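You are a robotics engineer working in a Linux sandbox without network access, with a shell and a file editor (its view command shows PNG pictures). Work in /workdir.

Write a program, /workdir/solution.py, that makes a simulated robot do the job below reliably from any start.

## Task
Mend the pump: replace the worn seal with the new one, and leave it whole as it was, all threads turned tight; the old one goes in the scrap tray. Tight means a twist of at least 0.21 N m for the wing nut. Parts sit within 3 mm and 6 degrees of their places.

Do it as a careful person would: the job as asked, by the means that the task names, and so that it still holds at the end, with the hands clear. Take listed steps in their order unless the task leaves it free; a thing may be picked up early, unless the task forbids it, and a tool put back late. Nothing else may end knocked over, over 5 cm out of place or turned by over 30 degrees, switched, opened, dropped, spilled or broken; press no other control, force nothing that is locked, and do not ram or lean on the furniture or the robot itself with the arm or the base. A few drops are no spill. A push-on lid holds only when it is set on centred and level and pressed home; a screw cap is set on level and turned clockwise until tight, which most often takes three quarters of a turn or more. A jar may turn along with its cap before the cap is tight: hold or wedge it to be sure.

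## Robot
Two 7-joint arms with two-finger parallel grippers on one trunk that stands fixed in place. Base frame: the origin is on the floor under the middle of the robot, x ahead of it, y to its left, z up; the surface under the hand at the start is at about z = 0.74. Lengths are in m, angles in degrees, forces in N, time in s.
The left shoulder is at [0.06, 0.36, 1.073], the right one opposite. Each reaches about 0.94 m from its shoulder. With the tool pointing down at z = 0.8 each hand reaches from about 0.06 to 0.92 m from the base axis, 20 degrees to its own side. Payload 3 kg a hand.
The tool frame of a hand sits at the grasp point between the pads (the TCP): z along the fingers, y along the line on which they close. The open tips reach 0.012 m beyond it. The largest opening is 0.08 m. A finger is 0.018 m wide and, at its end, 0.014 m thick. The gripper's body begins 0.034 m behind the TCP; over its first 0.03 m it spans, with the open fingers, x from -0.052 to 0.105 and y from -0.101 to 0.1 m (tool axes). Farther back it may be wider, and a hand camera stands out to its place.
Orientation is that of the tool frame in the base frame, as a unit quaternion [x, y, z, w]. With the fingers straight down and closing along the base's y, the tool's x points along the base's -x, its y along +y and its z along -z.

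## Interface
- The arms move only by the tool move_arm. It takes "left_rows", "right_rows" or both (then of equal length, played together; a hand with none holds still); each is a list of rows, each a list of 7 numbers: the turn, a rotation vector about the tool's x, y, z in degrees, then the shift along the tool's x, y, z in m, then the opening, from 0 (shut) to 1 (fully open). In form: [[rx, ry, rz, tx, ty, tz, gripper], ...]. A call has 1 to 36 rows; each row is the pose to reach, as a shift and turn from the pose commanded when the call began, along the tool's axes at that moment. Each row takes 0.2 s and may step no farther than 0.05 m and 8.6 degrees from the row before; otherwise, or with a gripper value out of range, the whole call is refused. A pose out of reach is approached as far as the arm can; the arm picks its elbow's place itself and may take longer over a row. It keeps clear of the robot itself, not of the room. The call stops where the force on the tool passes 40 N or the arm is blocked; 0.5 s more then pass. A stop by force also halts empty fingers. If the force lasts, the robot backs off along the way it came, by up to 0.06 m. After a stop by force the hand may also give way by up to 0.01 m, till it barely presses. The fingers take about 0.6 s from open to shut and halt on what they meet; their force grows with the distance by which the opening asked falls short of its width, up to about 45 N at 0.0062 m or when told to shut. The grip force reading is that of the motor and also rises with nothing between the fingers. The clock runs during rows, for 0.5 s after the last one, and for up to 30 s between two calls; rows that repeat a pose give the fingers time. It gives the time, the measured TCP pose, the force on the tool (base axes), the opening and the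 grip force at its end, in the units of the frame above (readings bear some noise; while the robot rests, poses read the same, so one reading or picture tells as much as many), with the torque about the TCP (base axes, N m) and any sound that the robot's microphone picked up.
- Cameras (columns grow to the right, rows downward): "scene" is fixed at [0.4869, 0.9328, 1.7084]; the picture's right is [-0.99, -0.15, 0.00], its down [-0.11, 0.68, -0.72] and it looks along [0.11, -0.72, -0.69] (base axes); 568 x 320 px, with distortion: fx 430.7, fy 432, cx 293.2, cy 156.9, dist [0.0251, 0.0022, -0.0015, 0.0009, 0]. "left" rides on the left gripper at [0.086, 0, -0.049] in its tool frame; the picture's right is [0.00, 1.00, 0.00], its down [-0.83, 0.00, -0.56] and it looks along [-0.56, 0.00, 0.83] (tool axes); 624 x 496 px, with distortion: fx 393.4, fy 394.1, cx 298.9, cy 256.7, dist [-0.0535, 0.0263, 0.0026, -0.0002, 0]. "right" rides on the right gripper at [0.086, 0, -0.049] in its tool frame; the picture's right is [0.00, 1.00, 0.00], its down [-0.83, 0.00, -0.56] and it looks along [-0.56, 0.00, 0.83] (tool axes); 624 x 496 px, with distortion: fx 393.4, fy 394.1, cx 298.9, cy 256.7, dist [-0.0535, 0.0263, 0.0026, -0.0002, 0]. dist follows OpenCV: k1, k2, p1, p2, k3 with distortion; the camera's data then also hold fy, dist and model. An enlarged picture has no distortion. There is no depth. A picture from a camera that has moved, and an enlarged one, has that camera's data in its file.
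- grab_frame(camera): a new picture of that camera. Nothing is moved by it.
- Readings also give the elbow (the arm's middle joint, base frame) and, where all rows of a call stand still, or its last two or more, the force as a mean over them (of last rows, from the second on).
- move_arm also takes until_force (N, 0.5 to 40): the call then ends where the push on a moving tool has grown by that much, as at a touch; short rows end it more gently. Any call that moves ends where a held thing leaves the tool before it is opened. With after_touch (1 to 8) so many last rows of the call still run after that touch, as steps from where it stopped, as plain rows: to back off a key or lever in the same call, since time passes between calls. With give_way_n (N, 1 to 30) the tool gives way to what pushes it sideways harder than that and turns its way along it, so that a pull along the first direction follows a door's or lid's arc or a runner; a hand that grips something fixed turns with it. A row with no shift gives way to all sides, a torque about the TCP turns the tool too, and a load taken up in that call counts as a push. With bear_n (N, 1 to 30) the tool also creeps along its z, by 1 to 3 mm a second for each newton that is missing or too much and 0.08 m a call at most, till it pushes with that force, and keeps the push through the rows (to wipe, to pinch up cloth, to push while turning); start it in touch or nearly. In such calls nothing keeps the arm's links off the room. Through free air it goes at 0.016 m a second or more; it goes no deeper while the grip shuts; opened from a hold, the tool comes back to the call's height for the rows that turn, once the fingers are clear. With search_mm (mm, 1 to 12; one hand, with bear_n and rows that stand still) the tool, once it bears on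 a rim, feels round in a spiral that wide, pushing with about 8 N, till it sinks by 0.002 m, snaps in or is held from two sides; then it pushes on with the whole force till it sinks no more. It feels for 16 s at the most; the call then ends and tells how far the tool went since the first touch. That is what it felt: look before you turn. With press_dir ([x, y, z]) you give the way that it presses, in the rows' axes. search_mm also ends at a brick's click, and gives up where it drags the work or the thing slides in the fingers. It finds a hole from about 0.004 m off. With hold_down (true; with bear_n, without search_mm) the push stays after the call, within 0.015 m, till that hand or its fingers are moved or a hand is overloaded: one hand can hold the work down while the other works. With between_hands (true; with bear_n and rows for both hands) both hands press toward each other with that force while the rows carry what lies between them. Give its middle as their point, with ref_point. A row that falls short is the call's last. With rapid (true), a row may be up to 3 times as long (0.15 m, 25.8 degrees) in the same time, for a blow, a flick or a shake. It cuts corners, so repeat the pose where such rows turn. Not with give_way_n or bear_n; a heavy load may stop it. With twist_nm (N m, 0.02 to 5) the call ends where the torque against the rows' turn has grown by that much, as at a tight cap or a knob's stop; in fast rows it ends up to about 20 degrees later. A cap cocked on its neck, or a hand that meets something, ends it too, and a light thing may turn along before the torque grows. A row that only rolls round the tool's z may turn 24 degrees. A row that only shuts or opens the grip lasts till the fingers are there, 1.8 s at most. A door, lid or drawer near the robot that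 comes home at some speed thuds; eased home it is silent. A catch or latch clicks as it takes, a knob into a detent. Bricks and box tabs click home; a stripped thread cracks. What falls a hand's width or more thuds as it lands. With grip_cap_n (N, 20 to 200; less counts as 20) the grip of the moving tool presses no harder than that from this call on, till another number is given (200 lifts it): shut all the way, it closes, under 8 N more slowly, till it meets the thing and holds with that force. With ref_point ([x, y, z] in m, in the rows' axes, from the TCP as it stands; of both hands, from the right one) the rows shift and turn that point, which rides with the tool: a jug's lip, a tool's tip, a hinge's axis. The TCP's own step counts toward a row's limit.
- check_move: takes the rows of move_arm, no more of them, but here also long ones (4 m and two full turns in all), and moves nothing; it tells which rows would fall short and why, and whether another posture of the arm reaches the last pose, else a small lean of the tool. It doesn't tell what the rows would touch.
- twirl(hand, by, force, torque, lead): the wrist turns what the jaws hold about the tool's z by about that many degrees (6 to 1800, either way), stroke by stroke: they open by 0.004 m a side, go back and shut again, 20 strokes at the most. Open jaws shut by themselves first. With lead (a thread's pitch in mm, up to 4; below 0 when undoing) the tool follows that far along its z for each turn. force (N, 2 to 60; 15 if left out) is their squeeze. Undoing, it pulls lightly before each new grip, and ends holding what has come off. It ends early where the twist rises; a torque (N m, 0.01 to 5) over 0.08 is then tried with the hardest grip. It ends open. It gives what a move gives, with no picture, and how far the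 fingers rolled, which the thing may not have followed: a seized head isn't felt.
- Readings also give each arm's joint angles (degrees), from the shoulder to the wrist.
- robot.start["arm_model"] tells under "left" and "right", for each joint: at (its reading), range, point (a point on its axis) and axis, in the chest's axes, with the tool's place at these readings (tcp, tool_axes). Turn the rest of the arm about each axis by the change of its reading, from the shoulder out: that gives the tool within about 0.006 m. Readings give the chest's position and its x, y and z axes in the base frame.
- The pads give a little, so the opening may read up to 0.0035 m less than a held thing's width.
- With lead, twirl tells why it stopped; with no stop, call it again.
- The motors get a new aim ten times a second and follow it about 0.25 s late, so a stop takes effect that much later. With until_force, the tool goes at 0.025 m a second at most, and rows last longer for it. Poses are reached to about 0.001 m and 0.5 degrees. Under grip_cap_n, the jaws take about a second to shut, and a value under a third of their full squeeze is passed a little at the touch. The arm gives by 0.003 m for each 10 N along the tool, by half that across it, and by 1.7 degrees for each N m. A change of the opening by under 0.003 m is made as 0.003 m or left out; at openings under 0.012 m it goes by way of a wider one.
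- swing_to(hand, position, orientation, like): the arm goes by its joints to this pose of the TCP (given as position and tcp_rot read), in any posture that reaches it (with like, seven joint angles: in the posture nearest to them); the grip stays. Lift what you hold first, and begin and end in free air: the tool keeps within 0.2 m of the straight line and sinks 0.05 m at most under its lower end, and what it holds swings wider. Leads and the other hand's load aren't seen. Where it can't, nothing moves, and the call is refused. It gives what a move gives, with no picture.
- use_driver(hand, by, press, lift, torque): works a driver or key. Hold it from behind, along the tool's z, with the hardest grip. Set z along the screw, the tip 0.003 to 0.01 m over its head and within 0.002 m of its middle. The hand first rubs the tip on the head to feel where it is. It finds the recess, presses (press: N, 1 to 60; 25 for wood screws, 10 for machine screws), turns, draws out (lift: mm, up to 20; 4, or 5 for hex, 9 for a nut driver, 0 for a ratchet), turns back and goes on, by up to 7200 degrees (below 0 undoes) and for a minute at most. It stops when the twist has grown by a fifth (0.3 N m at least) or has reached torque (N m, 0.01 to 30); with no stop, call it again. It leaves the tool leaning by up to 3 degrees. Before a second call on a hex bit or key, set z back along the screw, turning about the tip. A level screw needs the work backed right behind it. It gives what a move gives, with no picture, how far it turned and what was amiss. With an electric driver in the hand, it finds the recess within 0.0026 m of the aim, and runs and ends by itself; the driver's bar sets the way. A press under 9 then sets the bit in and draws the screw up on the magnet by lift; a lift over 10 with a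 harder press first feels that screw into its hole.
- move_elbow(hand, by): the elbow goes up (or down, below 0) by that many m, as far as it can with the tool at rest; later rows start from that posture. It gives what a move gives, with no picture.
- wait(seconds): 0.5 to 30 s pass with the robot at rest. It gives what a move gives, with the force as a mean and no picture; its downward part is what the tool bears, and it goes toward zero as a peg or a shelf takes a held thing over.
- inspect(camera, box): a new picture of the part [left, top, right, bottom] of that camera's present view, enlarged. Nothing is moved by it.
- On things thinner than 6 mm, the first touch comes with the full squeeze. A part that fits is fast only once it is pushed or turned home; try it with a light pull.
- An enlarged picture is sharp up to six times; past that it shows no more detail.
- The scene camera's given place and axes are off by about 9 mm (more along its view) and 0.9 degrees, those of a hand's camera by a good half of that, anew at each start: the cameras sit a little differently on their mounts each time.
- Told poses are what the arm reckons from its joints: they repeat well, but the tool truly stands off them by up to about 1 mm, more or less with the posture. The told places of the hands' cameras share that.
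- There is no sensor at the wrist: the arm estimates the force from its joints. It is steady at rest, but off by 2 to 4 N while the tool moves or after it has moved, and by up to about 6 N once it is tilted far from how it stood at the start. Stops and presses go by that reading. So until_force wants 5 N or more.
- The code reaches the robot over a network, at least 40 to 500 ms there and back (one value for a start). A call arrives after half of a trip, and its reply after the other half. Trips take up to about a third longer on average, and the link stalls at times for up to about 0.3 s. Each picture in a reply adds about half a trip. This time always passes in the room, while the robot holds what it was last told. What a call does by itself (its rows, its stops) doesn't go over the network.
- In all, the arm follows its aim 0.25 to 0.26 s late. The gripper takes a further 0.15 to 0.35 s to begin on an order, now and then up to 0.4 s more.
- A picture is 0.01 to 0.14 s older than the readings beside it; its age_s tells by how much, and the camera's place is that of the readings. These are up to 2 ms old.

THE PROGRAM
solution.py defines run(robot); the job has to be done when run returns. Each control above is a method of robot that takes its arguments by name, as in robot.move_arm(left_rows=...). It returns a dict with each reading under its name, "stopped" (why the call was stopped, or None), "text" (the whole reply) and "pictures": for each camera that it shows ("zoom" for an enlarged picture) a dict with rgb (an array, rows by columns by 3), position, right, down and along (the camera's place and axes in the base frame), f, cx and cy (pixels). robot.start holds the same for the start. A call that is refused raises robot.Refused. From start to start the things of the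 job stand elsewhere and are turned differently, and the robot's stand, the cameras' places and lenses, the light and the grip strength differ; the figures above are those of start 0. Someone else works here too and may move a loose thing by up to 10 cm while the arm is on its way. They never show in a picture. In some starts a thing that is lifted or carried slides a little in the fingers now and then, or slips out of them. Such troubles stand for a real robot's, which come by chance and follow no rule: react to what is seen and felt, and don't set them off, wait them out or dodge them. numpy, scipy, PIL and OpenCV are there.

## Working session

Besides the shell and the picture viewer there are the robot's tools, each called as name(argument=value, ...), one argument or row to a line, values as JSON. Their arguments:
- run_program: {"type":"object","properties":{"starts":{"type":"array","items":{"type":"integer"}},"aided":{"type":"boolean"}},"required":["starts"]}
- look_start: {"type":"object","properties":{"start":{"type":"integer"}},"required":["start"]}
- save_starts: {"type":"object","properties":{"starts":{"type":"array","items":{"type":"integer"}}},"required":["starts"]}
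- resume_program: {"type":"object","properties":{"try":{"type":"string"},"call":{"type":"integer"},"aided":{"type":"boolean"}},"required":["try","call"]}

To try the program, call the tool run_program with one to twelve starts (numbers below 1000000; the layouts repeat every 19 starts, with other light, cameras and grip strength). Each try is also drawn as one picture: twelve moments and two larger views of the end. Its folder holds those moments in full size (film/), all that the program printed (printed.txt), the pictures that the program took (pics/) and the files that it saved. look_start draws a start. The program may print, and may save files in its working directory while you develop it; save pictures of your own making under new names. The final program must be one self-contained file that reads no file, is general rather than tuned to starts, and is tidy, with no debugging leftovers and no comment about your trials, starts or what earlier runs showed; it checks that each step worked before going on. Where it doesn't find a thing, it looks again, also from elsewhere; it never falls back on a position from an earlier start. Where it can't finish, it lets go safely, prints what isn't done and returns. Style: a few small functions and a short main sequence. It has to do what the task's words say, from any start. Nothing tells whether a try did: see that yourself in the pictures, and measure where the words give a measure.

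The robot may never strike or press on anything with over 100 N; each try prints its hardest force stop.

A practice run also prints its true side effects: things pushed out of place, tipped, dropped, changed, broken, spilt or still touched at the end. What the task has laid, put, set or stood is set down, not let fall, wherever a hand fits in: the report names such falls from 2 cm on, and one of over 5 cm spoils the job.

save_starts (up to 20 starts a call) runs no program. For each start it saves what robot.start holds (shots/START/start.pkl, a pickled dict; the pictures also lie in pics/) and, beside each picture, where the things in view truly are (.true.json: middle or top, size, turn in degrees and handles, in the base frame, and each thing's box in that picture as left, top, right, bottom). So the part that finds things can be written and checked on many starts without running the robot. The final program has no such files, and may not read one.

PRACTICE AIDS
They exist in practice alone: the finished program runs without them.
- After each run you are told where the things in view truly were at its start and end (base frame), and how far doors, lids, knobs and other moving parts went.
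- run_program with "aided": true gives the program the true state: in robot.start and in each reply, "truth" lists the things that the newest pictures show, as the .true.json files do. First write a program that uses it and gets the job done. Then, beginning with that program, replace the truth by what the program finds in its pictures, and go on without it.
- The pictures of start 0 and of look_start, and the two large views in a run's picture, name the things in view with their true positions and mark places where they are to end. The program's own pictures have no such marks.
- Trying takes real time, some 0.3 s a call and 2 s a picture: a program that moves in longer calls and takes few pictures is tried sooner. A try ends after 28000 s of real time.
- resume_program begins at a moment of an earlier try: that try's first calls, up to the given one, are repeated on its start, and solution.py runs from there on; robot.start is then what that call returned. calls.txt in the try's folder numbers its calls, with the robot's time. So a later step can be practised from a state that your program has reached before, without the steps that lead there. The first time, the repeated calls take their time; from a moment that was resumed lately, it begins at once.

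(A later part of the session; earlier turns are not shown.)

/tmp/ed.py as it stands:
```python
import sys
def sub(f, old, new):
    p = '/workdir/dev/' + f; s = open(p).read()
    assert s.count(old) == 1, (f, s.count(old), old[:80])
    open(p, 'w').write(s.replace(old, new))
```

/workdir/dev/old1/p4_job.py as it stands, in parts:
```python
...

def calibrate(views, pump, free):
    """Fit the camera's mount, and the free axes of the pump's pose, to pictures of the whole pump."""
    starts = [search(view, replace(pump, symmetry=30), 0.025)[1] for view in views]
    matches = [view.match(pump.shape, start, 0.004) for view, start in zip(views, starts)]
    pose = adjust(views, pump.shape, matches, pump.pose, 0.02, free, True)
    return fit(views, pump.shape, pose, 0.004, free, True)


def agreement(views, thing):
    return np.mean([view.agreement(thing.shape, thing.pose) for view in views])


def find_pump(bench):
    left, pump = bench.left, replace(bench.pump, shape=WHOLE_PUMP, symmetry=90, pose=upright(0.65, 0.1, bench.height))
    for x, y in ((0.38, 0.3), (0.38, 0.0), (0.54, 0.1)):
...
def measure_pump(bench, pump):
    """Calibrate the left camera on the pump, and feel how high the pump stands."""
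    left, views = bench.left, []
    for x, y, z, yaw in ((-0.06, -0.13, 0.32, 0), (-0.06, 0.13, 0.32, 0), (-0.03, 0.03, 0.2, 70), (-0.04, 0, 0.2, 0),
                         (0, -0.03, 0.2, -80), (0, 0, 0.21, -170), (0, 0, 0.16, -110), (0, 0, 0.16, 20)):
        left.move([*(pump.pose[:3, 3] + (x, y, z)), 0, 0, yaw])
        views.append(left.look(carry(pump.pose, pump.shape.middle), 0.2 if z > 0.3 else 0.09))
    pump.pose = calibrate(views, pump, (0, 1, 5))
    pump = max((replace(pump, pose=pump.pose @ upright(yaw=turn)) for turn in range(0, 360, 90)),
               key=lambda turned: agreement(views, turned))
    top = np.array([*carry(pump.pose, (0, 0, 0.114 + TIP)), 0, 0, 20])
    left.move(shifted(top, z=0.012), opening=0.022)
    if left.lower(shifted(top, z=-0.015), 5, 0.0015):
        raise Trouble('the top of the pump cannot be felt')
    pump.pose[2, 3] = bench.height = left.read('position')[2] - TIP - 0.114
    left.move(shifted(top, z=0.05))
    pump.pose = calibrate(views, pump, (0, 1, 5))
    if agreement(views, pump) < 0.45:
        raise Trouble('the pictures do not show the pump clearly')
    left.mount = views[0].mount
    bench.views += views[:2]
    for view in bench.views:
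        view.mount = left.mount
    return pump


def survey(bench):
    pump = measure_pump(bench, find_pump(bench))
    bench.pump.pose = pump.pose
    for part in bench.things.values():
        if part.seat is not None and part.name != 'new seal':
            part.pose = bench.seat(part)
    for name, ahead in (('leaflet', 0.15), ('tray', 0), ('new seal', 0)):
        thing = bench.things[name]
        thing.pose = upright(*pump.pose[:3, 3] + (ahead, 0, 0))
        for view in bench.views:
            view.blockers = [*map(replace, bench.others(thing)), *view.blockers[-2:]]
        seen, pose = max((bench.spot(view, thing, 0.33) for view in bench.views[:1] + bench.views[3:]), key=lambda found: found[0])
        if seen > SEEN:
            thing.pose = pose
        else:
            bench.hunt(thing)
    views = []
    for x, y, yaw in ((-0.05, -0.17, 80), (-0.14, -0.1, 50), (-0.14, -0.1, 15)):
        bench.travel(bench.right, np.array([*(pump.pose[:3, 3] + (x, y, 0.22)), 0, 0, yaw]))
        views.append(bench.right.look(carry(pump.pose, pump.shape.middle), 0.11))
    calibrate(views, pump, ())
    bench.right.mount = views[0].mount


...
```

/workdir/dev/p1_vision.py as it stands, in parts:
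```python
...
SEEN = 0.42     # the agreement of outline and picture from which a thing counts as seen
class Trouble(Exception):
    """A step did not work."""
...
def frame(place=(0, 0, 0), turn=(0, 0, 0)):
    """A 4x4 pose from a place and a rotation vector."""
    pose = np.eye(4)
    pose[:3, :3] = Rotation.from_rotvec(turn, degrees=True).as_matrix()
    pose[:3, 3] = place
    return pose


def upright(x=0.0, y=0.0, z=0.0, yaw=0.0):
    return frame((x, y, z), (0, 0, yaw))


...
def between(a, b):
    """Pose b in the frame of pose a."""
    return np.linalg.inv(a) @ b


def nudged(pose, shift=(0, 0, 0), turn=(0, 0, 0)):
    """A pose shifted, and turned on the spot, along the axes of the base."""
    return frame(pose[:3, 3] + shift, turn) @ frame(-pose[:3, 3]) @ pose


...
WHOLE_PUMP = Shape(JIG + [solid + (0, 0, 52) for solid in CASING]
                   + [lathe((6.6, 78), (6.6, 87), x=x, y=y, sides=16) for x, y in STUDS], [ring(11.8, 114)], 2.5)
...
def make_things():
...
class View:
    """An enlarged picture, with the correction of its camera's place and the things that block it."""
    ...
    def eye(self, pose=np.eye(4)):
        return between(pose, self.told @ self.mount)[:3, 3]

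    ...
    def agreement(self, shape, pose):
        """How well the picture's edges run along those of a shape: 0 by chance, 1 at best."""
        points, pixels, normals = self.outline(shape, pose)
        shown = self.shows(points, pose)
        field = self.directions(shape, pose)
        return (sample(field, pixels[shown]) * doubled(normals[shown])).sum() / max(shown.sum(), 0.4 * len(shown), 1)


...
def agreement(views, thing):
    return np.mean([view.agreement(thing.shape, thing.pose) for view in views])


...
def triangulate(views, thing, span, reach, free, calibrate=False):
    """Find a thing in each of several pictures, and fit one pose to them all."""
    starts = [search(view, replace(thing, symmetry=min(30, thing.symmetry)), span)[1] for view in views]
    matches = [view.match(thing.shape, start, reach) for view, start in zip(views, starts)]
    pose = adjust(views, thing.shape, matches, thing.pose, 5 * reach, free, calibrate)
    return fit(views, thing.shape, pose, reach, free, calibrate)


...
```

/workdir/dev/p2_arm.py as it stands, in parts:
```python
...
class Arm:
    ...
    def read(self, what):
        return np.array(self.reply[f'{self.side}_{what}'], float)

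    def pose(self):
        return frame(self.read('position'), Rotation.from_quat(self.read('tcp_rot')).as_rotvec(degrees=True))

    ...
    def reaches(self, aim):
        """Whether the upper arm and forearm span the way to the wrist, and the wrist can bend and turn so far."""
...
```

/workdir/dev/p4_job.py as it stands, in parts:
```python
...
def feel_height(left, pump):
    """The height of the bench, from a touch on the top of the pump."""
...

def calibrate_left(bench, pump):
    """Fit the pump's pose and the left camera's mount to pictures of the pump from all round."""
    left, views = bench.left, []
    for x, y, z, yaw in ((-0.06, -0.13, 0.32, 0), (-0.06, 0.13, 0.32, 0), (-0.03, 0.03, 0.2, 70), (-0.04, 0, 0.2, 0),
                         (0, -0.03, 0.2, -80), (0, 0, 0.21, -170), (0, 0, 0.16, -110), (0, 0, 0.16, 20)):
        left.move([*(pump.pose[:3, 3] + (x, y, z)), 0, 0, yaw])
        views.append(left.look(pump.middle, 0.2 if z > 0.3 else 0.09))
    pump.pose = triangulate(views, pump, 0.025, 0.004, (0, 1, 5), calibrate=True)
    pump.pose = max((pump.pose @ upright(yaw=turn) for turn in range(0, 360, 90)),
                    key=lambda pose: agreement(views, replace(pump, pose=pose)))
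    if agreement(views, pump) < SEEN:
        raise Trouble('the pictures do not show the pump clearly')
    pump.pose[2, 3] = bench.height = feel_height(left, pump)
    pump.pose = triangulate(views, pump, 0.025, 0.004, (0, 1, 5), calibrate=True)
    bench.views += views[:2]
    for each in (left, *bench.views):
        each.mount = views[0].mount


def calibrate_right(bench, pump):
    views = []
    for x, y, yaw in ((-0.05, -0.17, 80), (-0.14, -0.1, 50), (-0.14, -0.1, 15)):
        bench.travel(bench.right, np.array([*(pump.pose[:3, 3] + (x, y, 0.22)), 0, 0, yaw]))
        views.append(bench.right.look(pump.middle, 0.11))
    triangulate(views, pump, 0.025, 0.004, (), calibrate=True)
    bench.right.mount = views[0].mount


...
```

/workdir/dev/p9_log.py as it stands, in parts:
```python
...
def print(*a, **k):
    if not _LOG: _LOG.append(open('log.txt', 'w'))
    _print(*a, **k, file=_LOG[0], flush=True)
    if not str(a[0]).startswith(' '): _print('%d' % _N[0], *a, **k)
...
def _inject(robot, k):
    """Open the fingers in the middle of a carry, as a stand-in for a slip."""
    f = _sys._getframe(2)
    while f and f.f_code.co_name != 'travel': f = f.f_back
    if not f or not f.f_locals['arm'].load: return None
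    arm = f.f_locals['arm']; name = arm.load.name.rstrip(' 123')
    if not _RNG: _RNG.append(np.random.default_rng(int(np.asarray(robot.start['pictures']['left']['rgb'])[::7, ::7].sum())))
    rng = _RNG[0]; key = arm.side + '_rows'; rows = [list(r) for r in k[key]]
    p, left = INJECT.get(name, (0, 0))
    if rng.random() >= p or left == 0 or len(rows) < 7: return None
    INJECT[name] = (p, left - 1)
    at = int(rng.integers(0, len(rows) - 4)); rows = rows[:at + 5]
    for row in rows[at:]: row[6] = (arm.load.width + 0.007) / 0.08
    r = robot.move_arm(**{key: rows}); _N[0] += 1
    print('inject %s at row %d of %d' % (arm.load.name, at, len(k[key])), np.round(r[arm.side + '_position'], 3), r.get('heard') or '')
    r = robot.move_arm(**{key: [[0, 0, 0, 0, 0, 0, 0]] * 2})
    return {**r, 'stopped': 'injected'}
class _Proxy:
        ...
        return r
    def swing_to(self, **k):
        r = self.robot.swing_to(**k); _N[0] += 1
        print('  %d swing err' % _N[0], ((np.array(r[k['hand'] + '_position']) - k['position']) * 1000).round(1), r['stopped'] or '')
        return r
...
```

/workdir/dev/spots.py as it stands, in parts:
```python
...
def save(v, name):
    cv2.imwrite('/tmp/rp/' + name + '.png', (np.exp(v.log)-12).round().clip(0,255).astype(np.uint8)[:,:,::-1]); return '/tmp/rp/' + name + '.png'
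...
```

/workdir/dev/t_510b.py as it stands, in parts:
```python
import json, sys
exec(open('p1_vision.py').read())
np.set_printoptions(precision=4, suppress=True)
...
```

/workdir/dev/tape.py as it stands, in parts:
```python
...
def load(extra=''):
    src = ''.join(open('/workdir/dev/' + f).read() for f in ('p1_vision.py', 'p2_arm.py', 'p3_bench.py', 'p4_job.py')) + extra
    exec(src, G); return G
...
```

View /tmp/c510.png

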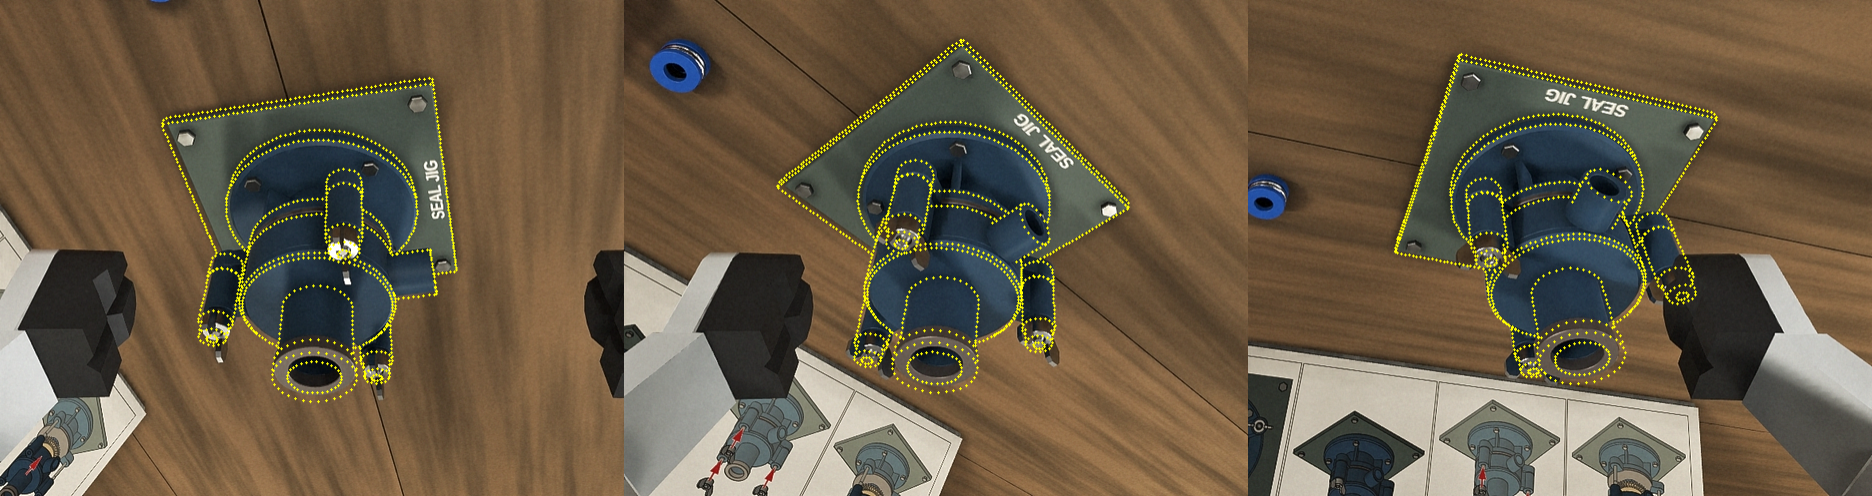

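```bash
cd /workdir/dev; cat > t_cal.py <<'EOF'
import json, sys, glob, os, time
exec(open('p1_vision.py').read())
np.set_printoptions(precision=2, suppress=True, linewidth=200)
from PIL import Image
def load(f):
    p = json.load(open(f[:-3] + 'json')); p['rgb'] = np.array(Image.open(f).convert('RGB')); return View(p)
side, part = sys.argv[1], int(sys.argv[2])
rng = np.random.default_rng(part)
T = make_things()
def until(views, pump, free, reaches, limit=6):
    for k in range(limit):
        before = views[0].mount
        pump.pose = triangulate(views, pump, 0.025, reaches[min(k, len(reaches) - 1)], free, calibrate=True)
        if k >= len(reaches) - 1 and np.abs(between(before, views[0].mount)[:3, 3]).max() < 0.0005: break
    return k + 1
def fixed(views, pump, free, reaches):
    for r in reaches: pump.pose = triangulate(views, pump, 0.025, r, free, calibrate=True)
    return len(reaches)
variants = {'1': lambda v, p, f: fixed(v, p, f, [.004]), '3': lambda v, p, f: fixed(v, p, f, [.004] * 3),
            '8,4': lambda v, p, f: fixed(v, p, f, [.008, .004]), '8,6,4': lambda v, p, f: fixed(v, p, f, [.008, .006, .004]),
            'until': lambda v, p, f: until(v, p, f, [.004])}
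for d in sorted(glob.glob('../runs/06[03]_start*'))[part::2]:
    fs = sorted(glob.glob(d + '/pics/*_zoom.png'))
    L = [load(f) for f in fs[3:11]]
    c = np.mean([v.told[:3, 3] for v in L[5:6]], axis=0)
    pump = replace(T['pump'], shape=WHOLE_PUMP, symmetry=90, pose=upright(round((c[0] - .085 - .025) / .05) * .05 + .025, round((c[1] - .015 - .01) / .05) * .05 + .01, .74))
    fixed(L, pump, (0, 1, 5), [.004] * 3)
    true = pump.pose
    views, free = (L, (0, 1, 5)) if side == 'left' else ([load(f) for f in fs[11:14]], ())
    if side == 'right': fixed(views, pump, (), [.004] * 4)
    a0 = agreement(views, pump); m0 = views[0].mount; told = [v.told for v in views]
    for rep in range(1 if side == 'left' else 3):
        m = frame(np.r_[rng.normal(0, .005, 2), rng.choice([-1, 1]) * rng.uniform(.012, .028)], rng.normal(0, .6, 3))
        start = nudged(true, (*rng.normal(0, .008, 2), 0), (0, 0, rng.normal(0, 2))) if free else true
        out = []
        for name, f in variants.items():
            for v, t in zip(views, told): v.told, v.mount = t @ m0 @ np.linalg.inv(m), np.eye(4)
            pump.pose = start; t0 = time.process_time(); n = f(views, pump, free)
            e = np.abs(between(m, views[0].mount)[:3, 3]).max() * 1000
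            out.append('%s: %.2f %4.1f n%d %2.0fs%s' % (name, agreement(views, pump), e, n, time.process_time() - t0, '*' if e > 1.5 else ' '))
        print(d[-3:], '%.2f' % a0, m[:3, 3] * 1000, ' | '.join(out), flush=True)
EOF
export OMP_NUM_THREADS=1 OPENBLAS_NUM_THREADS=1; (timeout 560 python3 t_cal.py right 0 > /tmp/cr0.txt 2>&1 & timeout 560 python3 t_cal.py right 1 > /tmp/cr1.txt 2>&1; wait); cat /tmp/cr0.txt /tmp/cr1.txt
```

```text
485 0.61 [  0.63  -0.66 -12.26] 1: 0.61  0.1 n1  1s  | 3: 0.61  0.0 n3  4s  | 8,4: 0.61  0.0 n2  3s  | 8,6,4: 0.61  0.0 n3  3s  | until: 0.61  0.0 n2  2s 
485 0.61 [  4.74  -3.52 -26.96] 1: 0.23 18.7 n1  1s* | 3: 0.61  0.0 n3  5s  | 8,4: 0.61  0.1 n2  3s  | 8,6,4: 0.61  0.1 n3  4s  | until: 0.61  0.1 n4  6s 
485 0.61 [-1.09 -6.23 25.81] 1: 0.25 22.9 n1  2s* | 3: 0.42 13.3 n3  5s* | 8,4: 0.47 18.2 n2  3s* | 8,6,4: 0.61  0.1 n3  5s  | until: 0.61  0.0 n5  9s 
487 0.65 [ -0.64   6.83 -22.73] 1: 0.24 17.2 n1  2s* | 3: 0.65  0.0 n3  5s  | 8,4: 0.65  0.0 n2  3s  | 8,6,4: 0.65  0.0 n3  4s  | until: 0.65  0.1 n4  7s 
487 0.65 [ -3.72  -4.61 -22.41] 1: 0.30 11.1 n1  2s* | 3: 0.65  0.0 n3  5s  | 8,4: 0.65  0.0 n2  3s  | 8,6,4: 0.65  0.0 n3  5s  | until: 0.65  0.0 n3  5s 
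487 0.65 [ 2.7   1.07 16.96] 1: 0.65  0.7 n1  2s  | 3: 0.65  0.0 n3  5s  | 8,4: 0.65  0.0 n2  3s  | 8,6,4: 0.65  0.0 n3  5s  | until: 0.65  0.0 n3  4s 
489 0.57 [  7.47  -6.3  -21.51] 1: 0.57  0.2 n1  2s  | 3: 0.57  0.1 n3  4s  | 8,4: 0.57  0.0 n2  3s  | 8,6,4: 0.57  0.0 n3  5s  | until: 0.57  0.1 n2  3s 
489 0.57 [  7.29   9.8  -13.34] 1: 0.56  0.8 n1  2s  | 3: 0.57  0.1 n3  5s  | 8,4: 0.57  0.1 n2  3s  | 8,6,4: 0.57  0.0 n3  5s  | until: 0.57  0.1 n3  5s 
489 0.57 [-0.02  3.28 14.4 ] 1: 0.56  3.2 n1  2s* | 3: 0.57  0.0 n3  6s  | 8,4: 0.57  0.1 n2  4s  | 8,6,4: 0.57  0.1 n3  5s  | until: 0.57  0.0 n3  5s 
491 0.60 [ -3.31  -2.18 -15.18] 1: 0.60  0.1 n1  2s  | 3: 0.60  0.0 n3  5s  | 8,4: 0.60  0.1 n2  3s  | 8,6,4: 0.60  0.0 n3  5s  | until: 0.60  0.1 n2  3s 
491 0.60 [-1.29  7.92 17.84] 1: 0.60  0.1 n1  2s  | 3: 0.60  0.1 n3  5s  | 8,4: 0.60  0.1 n2  3s  | 8,6,4: 0.60  0.1 n3  4s  | until: 0.60  0.1 n2  3s 
491 0.60 [ 5.02 -3.09 20.  ] 1: 0.28 17.2 n1  2s* | 3: 0.60  0.0 n3  5s  | 8,4: 0.60  0.0 n2  3s  | 8,6,4: 0.60  0.0 n3  5s  | until: 0.60  0.0 n4  6s 
493 0.64 [-3.31  4.68 19.96] 1: 0.40 10.5 n1  2s* | 3: 0.64  0.0 n3  5s  | 8,4: 0.64  0.1 n2  3s  | 8,6,4: 0.64  0.0 n3  5s  | until: 0.64  0.0 n3  5s 
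493 0.64 [-5.46 -6.39 26.91] 1: 0.24 24.1 n1  2s* | 3: 0.40 10.9 n3  5s* | 8,4: 0.34 11.1 n2  3s* | 8,6,4: 0.64  0.0 n3  5s  | until: 0.64  0.0 n6  8s 
493 0.64 [  8.45  -1.44 -27.7 ] 1: 0.22 20.1 n1  2s* | 3: 0.64  0.2 n3  4s  | 8,4: 0.64  0.1 n2  2s  | 8,6,4: 0.64  0.1 n3  4s  | until: 0.64  0.1 n4  6s 
495 0.61 [ 0.81 -2.93 19.68] 1: 0.42 11.6 n1  2s* | 3: 0.61  0.1 n3  4s  | 8,4: 0.61  0.0 n2  3s  | 8,6,4: 0.61  0.0 n3  4s  | until: 0.61  0.1 n3  4s 
495 0.61 [-0.82 -5.37 26.9 ] 1: 0.26 19.1 n1  2s* | 3: 0.61  0.4 n3  4s  | 8,4: 0.61  0.1 n2  3s  | 8,6,4: 0.61  0.0 n3  4s  | until: 0.61  0.0 n4  6s 
495 0.61 [  1.93  -2.91 -12.26] 1: 0.61  0.1 n1  1s  | 3: 0.61  0.1 n3  4s  | 8,4: 0.61  0.0 n2  3s  | 8,6,4: 0.61  0.0 n3  4s  | until: 0.61  0.1 n2  3s 
507 0.64 [-3.79  7.1  17.51] 1: 0.39  8.8 n1  1s* | 3: 0.64  0.0 n3  3s  | 8,4: 0.64  0.0 n2  2s  | 8,6,4: 0.64  0.0 n3  3s  | until: 0.64  0.0 n3  3s 
507 0.64 [  0.38  -7.13 -26.21] 1: 0.24 14.7 n1  1s* | 3: 0.64  0.0 n3  3s  | 8,4: 0.64  0.0 n2  2s  | 8,6,4: 0.64  0.0 n3  3s  | until: 0.64  0.0 n3  3s 
507 0.64 [ -2.84  -5.15 -16.61] 1: 0.64  0.0 n1  1s  | 3: 0.64  0.0 n3  3s  | 8,4: 0.64  0.0 n2  2s  | 8,6,4: 0.64  0.0 n3  2s  | until: 0.64  0.0 n2  2s 
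509 0.58 [ 5.21  7.01 20.84] 1: 0.58  0.5 n1  1s  | 3: 0.58  0.0 n3  2s  | 8,4: 0.58  0.1 n2  2s  | 8,6,4: 0.58  0.0 n3  2s  | until: 0.58  0.0 n3  3s 
509 0.58 [ 2.12  1.86 25.16] 1: 0.28 15.5 n1  1s* | 3: 0.58  0.4 n3  3s  | 8,4: 0.58  0.1 n2  2s  | 8,6,4: 0.58  0.0 n3  3s  | until: 0.58  0.1 n4  3s 
509 0.58 [ -4.02   5.4  -22.44] 1: 0.23 19.3 n1  1s* | 3: 0.58  0.1 n3  3s  | 8,4: 0.58  0.1 n2  2s  | 8,6,4: 0.58  0.1 n3  3s  | until: 0.58  0.2 n4  3s 
486 0.60 [  1.73   4.11 -27.18] 1: 0.22 20.2 n1  1s* | 3: 0.27 23.4 n3  4s* | 8,4: 0.60  0.1 n2  3s  | 8,6,4: 0.60  0.1 n3  5s  | until: 0.60  0.0 n6  9s 
486 0.60 [  2.91   1.82 -12.44] 1: 0.60  0.0 n1  2s  | 3: 0.60  0.1 n3  5s  | 8,4: 0.60  0.0 n2  4s  | 8,6,4: 0.60  0.1 n3  5s  | until: 0.60  0.1 n2  3s 
486 0.60 [ -0.81  -2.41 -14.14] 1: 0.60  0.0 n1  2s  | 3: 0.60  0.1 n3  5s  | 8,4: 0.60  0.1 n2  4s  | 8,6,4: 0.60  0.1 n3  5s  | until: 0.60  0.0 n2  3s 
488 0.60 [  0.04  -1.38 -19.76] 1: 0.60  0.1 n1  2s  | 3: 0.60  0.0 n3  4s  | 8,4: 0.60  0.0 n2  3s  | 8,6,4: 0.60  0.1 n3  5s  | until: 0.60  0.1 n2  3s 
488 0.60 [-0.87 -2.11 27.52] 1: 0.25 21.8 n1  2s* | 3: 0.45 11.2 n3  5s* | 8,4: 0.60  0.5 n2  3s  | 8,6,4: 0.60  0.1 n3  5s  | until: 0.60  0.1 n5  9s 
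488 0.60 [ -1.89  10.21 -26.68] 1: 0.21 22.3 n1  2s* | 3: 0.45 13.2 n3  5s* | 8,4: 0.60  0.6 n2  3s  | 8,6,4: 0.60  0.1 n3  5s  | until: 0.60  0.0 n5  8s 
490 0.57 [ 0.84  0.55 21.49] 1: 0.37 15.0 n1  2s* | 3: 0.57  0.0 n3  5s  | 8,4: 0.57  0.1 n2  3s  | 8,6,4: 0.57  0.1 n3  5s  | until: 0.57  0.1 n4  7s 
490 0.57 [ 0.48  0.18 14.37] 1: 0.53  5.5 n1  2s* | 3: 0.57  0.0 n3  5s  | 8,4: 0.57  0.1 n2  3s  | 8,6,4: 0.57  0.1 n3  4s  | until: 0.57  0.0 n3  4s 
490 0.57 [ -4.09   3.66 -13.3 ] 1: 0.33  8.1 n1  1s* | 3: 0.57  0.1 n3  4s  | 8,4: 0.57  0.0 n2  2s  | 8,6,4: 0.57  0.0 n3  4s  | until: 0.57  0.1 n3  5s 
492 0.61 [ -6.24  -1.57 -12.11] 1: 0.61  0.1 n1  2s  | 3: 0.61  0.0 n3  5s  | 8,4: 0.61  0.1 n2  3s  | 8,6,4: 0.61  0.1 n3  5s  | until: 0.61  0.0 n2  3s 
492 0.61 [ 1.   -2.33 24.88] 1: 0.33 14.1 n1  2s* | 3: 0.61  0.1 n3  5s  | 8,4: 0.61  0.0 n2  3s  | 8,6,4: 0.61  0.0 n3  5s  | until: 0.61  0.1 n4  6s 
492 0.61 [-1.49 -4.05 21.43] 1: 0.28 19.5 n1  2s* | 3: 0.61  1.5 n3  5s* | 8,4: 0.61  0.1 n2  3s  | 8,6,4: 0.61  0.0 n3  5s  | until: 0.61  0.1 n5  8s 
494 0.57 [ -7.41  -0.55 -15.93] 1: 0.57  0.7 n1  1s  | 3: 0.57  0.0 n3  4s  | 8,4: 0.57  0.1 n2  3s  | 8,6,4: 0.57  0.1 n3  3s  | until: 0.57  0.0 n3  5s 
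494 0.57 [ 4.42  3.4  14.63] 1: 0.44 11.5 n1  1s* | 3: 0.57  0.0 n3  3s  | 8,4: 0.57  0.0 n2  3s  | 8,6,4: 0.57  0.1 n3  5s  | until: 0.57  0.0 n3  5s 
494 0.57 [ 4.38  1.28 16.2 ] 1: 0.37  9.9 n1  2s* | 3: 0.57  0.0 n3  5s  | 8,4: 0.57  0.0 n2  3s  | 8,6,4: 0.57  0.1 n3  5s  | until: 0.57  0.0 n4  6s 
496 0.61 [  0.17  -7.13 -22.46] 1: 0.30  7.8 n1  2s* | 3: 0.61  0.1 n3  5s  | 8,4: 0.61  0.0 n2  3s  | 8,6,4: 0.61  0.1 n3  5s  | until: 0.61  0.1 n3  5s 
496 0.61 [ 3.35  6.09 15.14] 1: 0.61  0.0 n1  2s  | 3: 0.61  0.1 n3  5s  | 8,4: 0.61  0.0 n2  3s  | 8,6,4: 0.61  0.1 n3  5s  | until: 0.61  0.1 n2  3s 
496 0.61 [-3.44  0.72 24.21] 1: 0.23 21.1 n1  2s* | 3: 0.41 10.2 n3  5s* | 8,4: 0.61  1.1 n2  3s  | 8,6,4: 0.61  0.0 n3  5s  | until: 0.61  0.0 n5  6s 
508 0.60 [-3.57  2.35 21.38] 1: 0.33 12.6 n1  1s* | 3: 0.60  0.1 n3  3s  | 8,4: 0.59  0.2 n2  2s  | 8,6,4: 0.60  0.1 n3  3s  | until: 0.60  0.0 n4  4s 
508 0.60 [  3.08  12.74 -13.76] 1: 0.24 17.9 n1  1s* | 3: 0.60  0.1 n3  3s  | 8,4: 0.60  0.0 n2  2s  | 8,6,4: 0.60  0.1 n3  3s  | until: 0.60  0.1 n4  4s 
508 0.60 [ -2.53  -1.74 -24.39] 1: 0.23 17.8 n1  1s* | 3: 0.60  0.1 n3  3s  | 8,4: 0.59  0.1 n2  2s  | 8,6,4: 0.60  0.0 n3  3s  | until: 0.60  0.1 n4  3s 
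510 0.62 [-1.6  -4.75 20.01] 1: 0.41 14.8 n1  1s* | 3: 0.62  0.0 n3  3s  | 8,4: 0.62  0.1 n2  2s  | 8,6,4: 0.62  0.1 n3  3s  | until: 0.62  0.0 n4  3s 
```

```bash
cd /workdir/dev; export OMP_NUM_THREADS=1 OPENBLAS_NUM_THREADS=1; (timeout 570 python3 t_cal.py left 0 > /tmp/cl0.txt 2>&1 & timeout 570 python3 t_cal.py left 1 > /tmp/cl1.txt 2>&1; wait); cat /tmp/cl0.txt /tmp/cl1.txt
```

```text
485 0.62 [  0.63  -0.66 -12.26] 1: 0.62  0.0 n1  3s  | 3: 0.62  0.0 n3  7s  | 8,4: 0.62  0.0 n2  5s  | 8,6,4: 0.62  0.0 n3  7s  | until: 0.62  0.0 n2  5s 
487 0.61 [ -3.12   0.21 -25.72] 1: 0.29  8.1 n1  3s* | 3: 0.61  0.0 n3  7s  | 8,4: 0.61  0.0 n2  5s  | 8,6,4: 0.61  0.0 n3  7s  | until: 0.61  0.0 n3  7s 
489 0.59 [  5.21  -0.64 -22.73] 1: 0.40  2.9 n1  3s* | 3: 0.59  0.0 n3  7s  | 8,4: 0.59  0.0 n2  5s  | 8,6,4: 0.59  0.0 n3  7s  | until: 0.59  0.0 n3  7s 
491 0.61 [  1.1   -5.05 -18.22] 1: 0.61  0.0 n1  2s  | 3: 0.61  0.0 n3  7s  | 8,4: 0.61  0.0 n2  5s  | 8,6,4: 0.61  0.0 n3  7s  | until: 0.61  0.0 n2  5s 
493 0.62 [ 3.92  7.47 17.15] 1: 0.62  0.0 n1  3s  | 3: 0.62  0.0 n3  7s  | 8,4: 0.62  0.0 n2  5s  | 8,6,4: 0.62  0.0 n3  9s  | until: 0.62  0.0 n2  7s 
495 0.58 [ 9.01  6.58 24.59] 1: 0.29  7.1 n1  3s* | 3: 0.58  0.0 n3 13s  | 8,4: 0.58  0.0 n2  7s  | 8,6,4: 0.58  0.0 n3 11s  | until: 0.58  0.0 n3 11s 
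507 0.61 [ 3.48 -5.92 18.47] 1: 0.34  7.5 n1  4s* | 3: 0.61  0.0 n3 10s  | 8,4: 0.61  0.0 n2  5s  | 8,6,4: 0.61  0.0 n3  8s  | until: 0.61  0.0 n3  9s 
509 0.58 [  6.6    3.17 -13.69] 1: 0.58  0.0 n1  3s  | 3: 0.58  0.0 n3  9s  | 8,4: 0.58  0.0 n2  5s  | 8,6,4: 0.58  0.0 n3 10s  | until: 0.58  0.0 n2  7s 
511 0.63 [-3.31  4.68 19.96] 1: 0.42  4.6 n1  4s* | 3: 0.63  0.0 n3 10s  | 8,4: 0.63  0.0 n2  6s  | 8,6,4: 0.63  0.0 n3 10s  | until: 0.63  0.0 n3 10s 
513 0.61 [ 2.91  6.47 26.84] 1: 0.30  8.2 n1  3s* | 3: 0.61  0.0 n3 11s  | 8,4: 0.61  0.0 n2  7s  | 8,6,4: 0.61  0.0 n3  8s  | until: 0.61  0.0 n3 11s 
515 0.61 [  5.16   0.81 -19.68] 1: 0.39  5.0 n1  3s* | 3: 0.61  0.0 n3  9s  | 8,4: 0.61  0.0 n2  6s  | 8,6,4: 0.61  0.0 n3  8s  | until: 0.61  0.0 n3  9s 
517 0.61 [-6.4  -3.57 23.71] 1: 0.26 12.3 n1  4s* | 3: 0.61  0.0 n3 12s  | 8,4: 0.61  0.0 n2  7s  | 8,6,4: 0.61  0.0 n3 11s  | until: 0.61  0.0 n4 13s 
486 0.57 [  1.73   4.11 -27.18] 1: 0.20 13.4 n1  3s* | 3: 0.57  0.0 n3  7s  | 8,4: 0.57  0.0 n2  5s  | 8,6,4: 0.57  0.0 n3  7s  | until: 0.57  0.0 n3  7s 
488 0.60 [  0.14   2.73 -17.28] 1: 0.60  0.0 n1  3s  | 3: 0.60  0.0 n3  7s  | 8,4: 0.61  0.0 n2  5s  | 8,6,4: 0.60  0.0 n3  7s  | until: 0.60  0.0 n2  5s 
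490 0.62 [ -1.29   0.04 -19.76] 1: 0.62  0.2 n1  3s  | 3: 0.62  0.0 n3  7s  | 8,4: 0.62  0.0 n2  5s  | 8,6,4: 0.62  0.0 n3  7s  | until: 0.62  0.0 n2  5s 
492 0.63 [  1.09  10.59 -21.98] 1: 0.24 12.8 n1  3s* | 3: 0.63  0.0 n3  7s  | 8,4: 0.63  0.0 n2  5s  | 8,6,4: 0.63  0.0 n3  7s  | until: 0.63  0.0 n3  7s 
494 0.61 [ 0.84  0.55 21.49] 1: 0.29  8.2 n1  3s* | 3: 0.61  0.0 n3  7s  | 8,4: 0.61  0.0 n2  5s  | 8,6,4: 0.61  0.0 n3  8s  | until: 0.61  0.0 n3  8s 
496 0.60 [ 2.97  4.46 24.59] 1: 0.35  5.9 n1  3s* | 3: 0.60  0.0 n3  8s  | 8,4: 0.60  0.0 n2  5s  | 8,6,4: 0.60  0.0 n3 10s  | until: 0.60  0.0 n3 10s 
508 0.60 [-0.1  -6.24 12.11] 1: 0.37  4.6 n1  4s* | 3: 0.60  0.0 n3 10s  | 8,4: 0.60  0.0 n2  6s  | 8,6,4: 0.60  0.0 n3  8s  | until: 0.60  0.0 n3  8s 
510 0.57 [  3.8   -8.24 -14.41] 1: 0.57  0.0 n1  3s  | 3: 0.57  0.0 n3  9s  | 8,4: 0.57  0.0 n2  6s  | 8,6,4: 0.57  0.0 n3  9s  | until: 0.57  0.0 n2  6s 
512 0.58 [ -1.73  -7.41 -22.57] 1: 0.58  0.0 n1  4s  | 3: 0.58  0.0 n3 10s  | 8,4: 0.58  0.0 n2  7s  | 8,6,4: 0.58  0.0 n3 10s  | until: 0.58  0.0 n2  7s 
514 0.63 [-3.2  -0.01 17.07] 1: 0.63  0.2 n1  3s  | 3: 0.63  0.0 n3  7s  | 8,4: 0.63  0.0 n2  5s  | 8,6,4: 0.63  0.0 n3  7s  | until: 0.63  0.0 n2  5s 
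516 0.61 [-11.25  -0.69  23.6 ] 1: 0.31  8.0 n1  3s* | 3: 0.61  0.0 n3  8s  | 8,4: 0.61  0.0 n2  5s  | 8,6,4: 0.61  0.0 n3  8s  | until: 0.61  0.0 n3 11s 
518 0.60 [  1.91  -4.38 -27.94] 1: 0.27  8.5 n1  5s* | 3: 0.60  0.0 n3 11s  | 8,4: 0.60  0.0 n2  6s  | 8,6,4: 0.60  0.0 n3 11s  | until: 0.60  0.0 n3 11s 
```

```bash
cd /workdir/dev; cat > /tmp/e.py <<'EOF'
exec(open('/tmp/ed.py').read())
sub('p4_job.py', '''def calibrate_left(bench, pump):
    """Fit the pump's pose and the left camera's mount to pictures of the pump from all round."""
''', '''def calibrate(views, pump, free):
    """Fit a camera's mount to its pictures of the pump, from coarse to fine, and the pump's pose along free axes."""
    for reach in (0.008, 0.006, 0.004):
        pump.pose = triangulate(views, pump, 0.025, reach, free, calibrate=True)
        if free:  # the square foot looks the same after a quarter turn
            pump.pose = max((pump.pose @ upright(yaw=turn) for turn in range(0, 360, 90)),
                            key=lambda pose: agreement(views, replace(pump, pose=pose)))
    if agreement(views, pump) < SEEN:
        raise Trouble('the pictures do not show the pump clearly')


def calibrate_left(bench, pump):
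    """Find the pump's pose and the left camera's mount from pictures all round the pump and a touch on it."""
''')
sub('p4_job.py', '''    pump.pose = triangulate(views, pump, 0.025, 0.004, (0, 1, 5), calibrate=True)
    pump.pose = max((pump.pose @ upright(yaw=turn) for turn in range(0, 360, 90)),
                    key=lambda pose: agreement(views, replace(pump, pose=pose)))
    if agreement(views, pump) < SEEN:
        raise Trouble('the pictures do not show the pump clearly')
    pump.pose[2, 3] = bench.height = feel_height(left, pump)
    pump.pose = triangulate(views, pump, 0.025, 0.004, (0, 1, 5), calibrate=True)
''', '''    calibrate(views, pump, (0, 1, 5))
    pump.pose[2, 3] = bench.height = feel_height(left, pump)
    calibrate(views, pump, (0, 1, 5))
''')
sub('p4_job.py', '''    triangulate(views, pump, 0.025, 0.004, (), calibrate=True)
''', '''    calibrate(views, pump, ())
''')
EOF
python3 /tmp/e.py; sed -n 30,75p p4_job.py; cd ../runs/063_start518; cat printed.txt; awk '{print $1,$2,$4}' calls.txt | sed -n 205,400p | tr '\n' ';' | sed 's/move_arm/m/g; s/inspect/I/g; s/swing_to/sw/g'; ls pics | grep png | tr '\n' ' ' | sed 's/_zoom.png//g'
```

```text
    return height


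def calibrate(views, pump, free):
    """Fit a camera's mount to its pictures of the pump, from coarse to fine, and the pump's pose along free axes."""
    for reach in (0.008, 0.006, 0.004):
        pump.pose = triangulate(views, pump, 0.025, reach, free, calibrate=True)
        if free:  # the square foot looks the same after a quarter turn
            pump.pose = max((pump.pose @ upright(yaw=turn) for turn in range(0, 360, 90)),
                            key=lambda pose: agreement(views, replace(pump, pose=pose)))
    if agreement(views, pump) < SEEN:
        raise Trouble('the pictures do not show the pump clearly')


def calibrate_left(bench, pump):
    """Find the pump's pose and the left camera's mount from pictures all round the pump and a touch on it."""
    left, views = bench.left, []
    for x, y, z, yaw in ((-0.06, -0.13, 0.32, 0), (-0.06, 0.13, 0.32, 0), (-0.03, 0.03, 0.2, 70), (-0.04, 0, 0.2, 0),
                         (0, -0.03, 0.2, -80), (0, 0, 0.21, -170), (0, 0, 0.16, -110), (0, 0, 0.16, 20)):
        left.move([*(pump.pose[:3, 3] + (x, y, z)), 0, 0, yaw])
        views.append(left.look(pump.middle, 0.2 if z > 0.3 else 0.09))
    calibrate(views, pump, (0, 1, 5))
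    pump.pose[2, 3] = bench.height = feel_height(left, pump)
    calibrate(views, pump, (0, 1, 5))
    bench.views += views[:2]
    for each in (left, *bench.views):
        each.mount = views[0].mount


def calibrate_right(bench, pump):
    views = []
    for x, y, yaw in ((-0.05, -0.17, 80), (-0.14, -0.1, 50), (-0.14, -0.1, 15)):
        bench.travel(bench.right, np.array([*(pump.pose[:3, 3] + (x, y, 0.22)), 0, 0, yaw]))
        views.append(bench.right.look(pump.middle, 0.11))
    calibrate(views, pump, ())
    bench.right.mount = views[0].mount


def survey(bench):
    pump = find_pump(bench)
    calibrate_left(bench, pump)
    bench.pump.pose = pump.pose
    for part in bench.things.values():
        if part.seat is not None and part.name != 'new seal':
            part.pose = bench.seat(part)
    for name, ahead in (('leaflet', 0.15), ('tray', 0), ('new seal', 0)):
Trying again: the retainer sits askew in the fingers
Trying again: the retainer sits askew in the fingers
Trying again: the retainer sits askew in the fingers
The wing nut 3 is tight, at a twist of 0.56 N m.
The wing nut 2 is tight, at a twist of 0.62 N m.
Trying again: the wing nut 1 left the fingers
The wing nut 1 is tight, at a twist of 0.71 N m.
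The pump is mended and the worn seal is in the tray.
205 557.7 m;206 558.6 sw;207 561.0 m;208 562.4 m;209 563.6 m;210 567.2 m;211 567.3 I;212 571.5 m;213 573.7 m;214 575.1 m;215 576.4 m;216 576.5 I;217 579.4 m;218 579.6 I;219 579.8 I;220 580.9 I;221 581.9 I;222 582.9 I;223 583.9 I;224 584.8 I;225 585.7 I;226 586.2 I;227 587.1 I;228 591.4 m;229 591.5 I;230 601.4 m;231 601.5 I;232 602.9 m;233 603.8 sw;234 606.2 m;235 607.6 m;236 608.8 m;237 612.4 m;238 612.5 I;239 616.6 m;240 618.8 m;241 620.2 m;242 621.5 m;243 621.6 I;244 624.5 m;245 624.6 I;246 624.9 I;247 625.9 I;248 627.0 I;249 627.8 I;250 628.8 I;251 629.7 I;252 630.7 I;253 631.2 I;254 632.0 I;255 636.3 m;256 636.5 I;257 645.0 m;258 646.0 m;259 647.0 sw;260 651.1 m;261 651.2 I;262 652.6 m;263 653.4 sw;264 655.9 m;265 657.3 m;266 658.5 m;267 662.0 m;268 662.2 I;269 666.2 m;270 668.4 m;271 669.6 m;272 670.9 m;273 671.0 I;274 673.9 m;275 674.0 I;276 674.2 I;277 675.3 I;278 676.1 I;279 677.1 I;280 678.0 I;281 679.0 I;282 680.0 I;283 680.8 I;284 685.2 m;285 685.3 I;286 694.0 m;287 695.0 m;288 695.8 sw;289 699.7 m;290 699.8 I;291 701.1 m;292 702.0 sw;293 704.4 m;294 705.6 m;295 706.8 m;296 710.4 m;297 710.5 I;298 711.8 m;299 712.6 sw;300 713.6 m;301 715.8 m;302 717.1 m;303 718.1 m;304 719.1 m;305 720.2 m;306 721.2 m;307 722.2 m;308 723.6 m;309 724.8 m;310 725.0 I;311 729.9 m;312 730.1 I;313 732.5 m;314 733.4 sw;315 735.8 m;316 737.2 m;317 738.5 m;318 743.1 m;319 743.2 I;320 744.4 m;321 745.3 sw;322 746.4 m;323 750.7 m;324 751.9 m;325 753.2 m;326 753.3 I;327 758.5 m;328 758.6 I;329 760.5 m;330 761.3 sw;331 763.7 m;332 765.1 m;333 766.3 m;334 770.0 m;335 770.1 I;336 771.4 m;337 772.2 sw;338 774.2 m;339 775.2 m;340 777.7 m;341 782.3 m;342 784.6 m;343 789.0 m;344 791.2 m;345 795.9 m;346 798.5 m;347 803.0 m;348 805.6 m;349 810.5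 m;350 812.7 m;351 817.3 m;352 819.5 m;353 824.2 m;354 826.4 m;355 831.0 m;356 833.2 m;357 837.8 m;358 840.1 m;359 844.6 m;360 846.8 m;361 851.8 m;362 854.0 m;363 858.5 m;364 860.0 m;365 861.6 m;366 862.8 m;367 862.9 I;368 865.5 m;369 866.3 sw;370 868.5 m;371 870.0 m;372 871.0 m;373 872.0 m;374 873.4 m;375 874.6 m;376 874.8 I;377 879.9 m;378 880.0 I;379 881.9 m;380 882.8 sw;381 885.2 m;382 886.6 m;383 887.8 m;384 892.1 m;385 892.2 I;386 893.5 m;387 894.4 sw;388 896.5 m;389 897.5 m;390 899.9 m;391 904.6 m;392 907.2 m;393 911.4 m;394 914.4 m;395 919.1 m;396 921.3 m;397 925.7 m;398 927.9 m;399 932.2 m;400 934.6 m;000_left.png 000_right.png 000_scene.png 004 006 009 012 014 017 019 022 024 027 029 038 041 043 047 050 082 084 086 115 117 120 146 152 164 166 177 179 188 194 196 207 208 210 218 225 227 235 242 244 251 257 259 260 261 262 263 264 265 266 267 268 270 272 280 285 287 288 289 290 291 292 293 294 295 296 299 304 311 317 319 320 321 322 323 324 325 326 327 329 334 342 355 357 364 372 374 381 415 425 427 434 468 478 480 491 492 493 494 495 496 497 498 499 500 501 502 503 504 505 506 507 508 509 510 512 518 525 557 569 
```

```bash
cd /workdir/runs/063_start518/pics; python3 -c "
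from PIL import Image, ImageDraw
names=['244','251','257','272','280','285','304','311','317','334','342','355']
W=400;H=318
im=Image.new('RGB',(W*4,H*3))
for i,n in enumerate(names):
    a=Image.open(n+'_zoom.png').convert('RGB').resize((W,H)); ImageDraw.Draw(a).text((4,4),n,fill='yellow'); im.paste(a,(i%4*W,i//4*H))
im.save('/tmp/m518.png')"; cd /workdir; grep -h "held retainer" runs/0{47,55,58,59,60,61}_start*/log.txt | awk '{print $5}' | sort -n | uniq -c | tr '\n' ';'; for t in "impeller" "new seal" "casing" "wing nut"; do echo; echo $t; grep -h "held $t" runs/0{47,55,58,59,60,61}_start*/log.txt | sed 's/.*agree //' | awk '{print $1}' | sort -n | head -14 | tr '\n' ' '; done
```

```text
      1 0.43;      4 0.44;      3 0.45;      3 0.46;      5 0.47;      9 0.48;      9 0.49;      2 0.50;      7 0.51;      5 0.52;      9 0.53;      4 0.54;      2 0.55;      2 0.57;
impeller
0.56 0.56 0.57 0.58 0.58 0.58 0.58 0.58 0.59 0.59 0.59 0.59 0.59 0.60 
new seal
0.58 0.59 0.59 0.61 0.62 0.62 0.62 0.62 0.62 0.63 0.63 0.63 0.63 0.63 
casing
0.49 0.51 0.51 0.53 0.53 0.54 0.54 0.55 0.55 0.55 0.56 0.56 0.56 0.56 
wing nut
0.43 0.46 0.46 0.46 0.46 0.46 0.46 0.46 0.46 0.47 0.47 0.47 0.47 0.48 
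```

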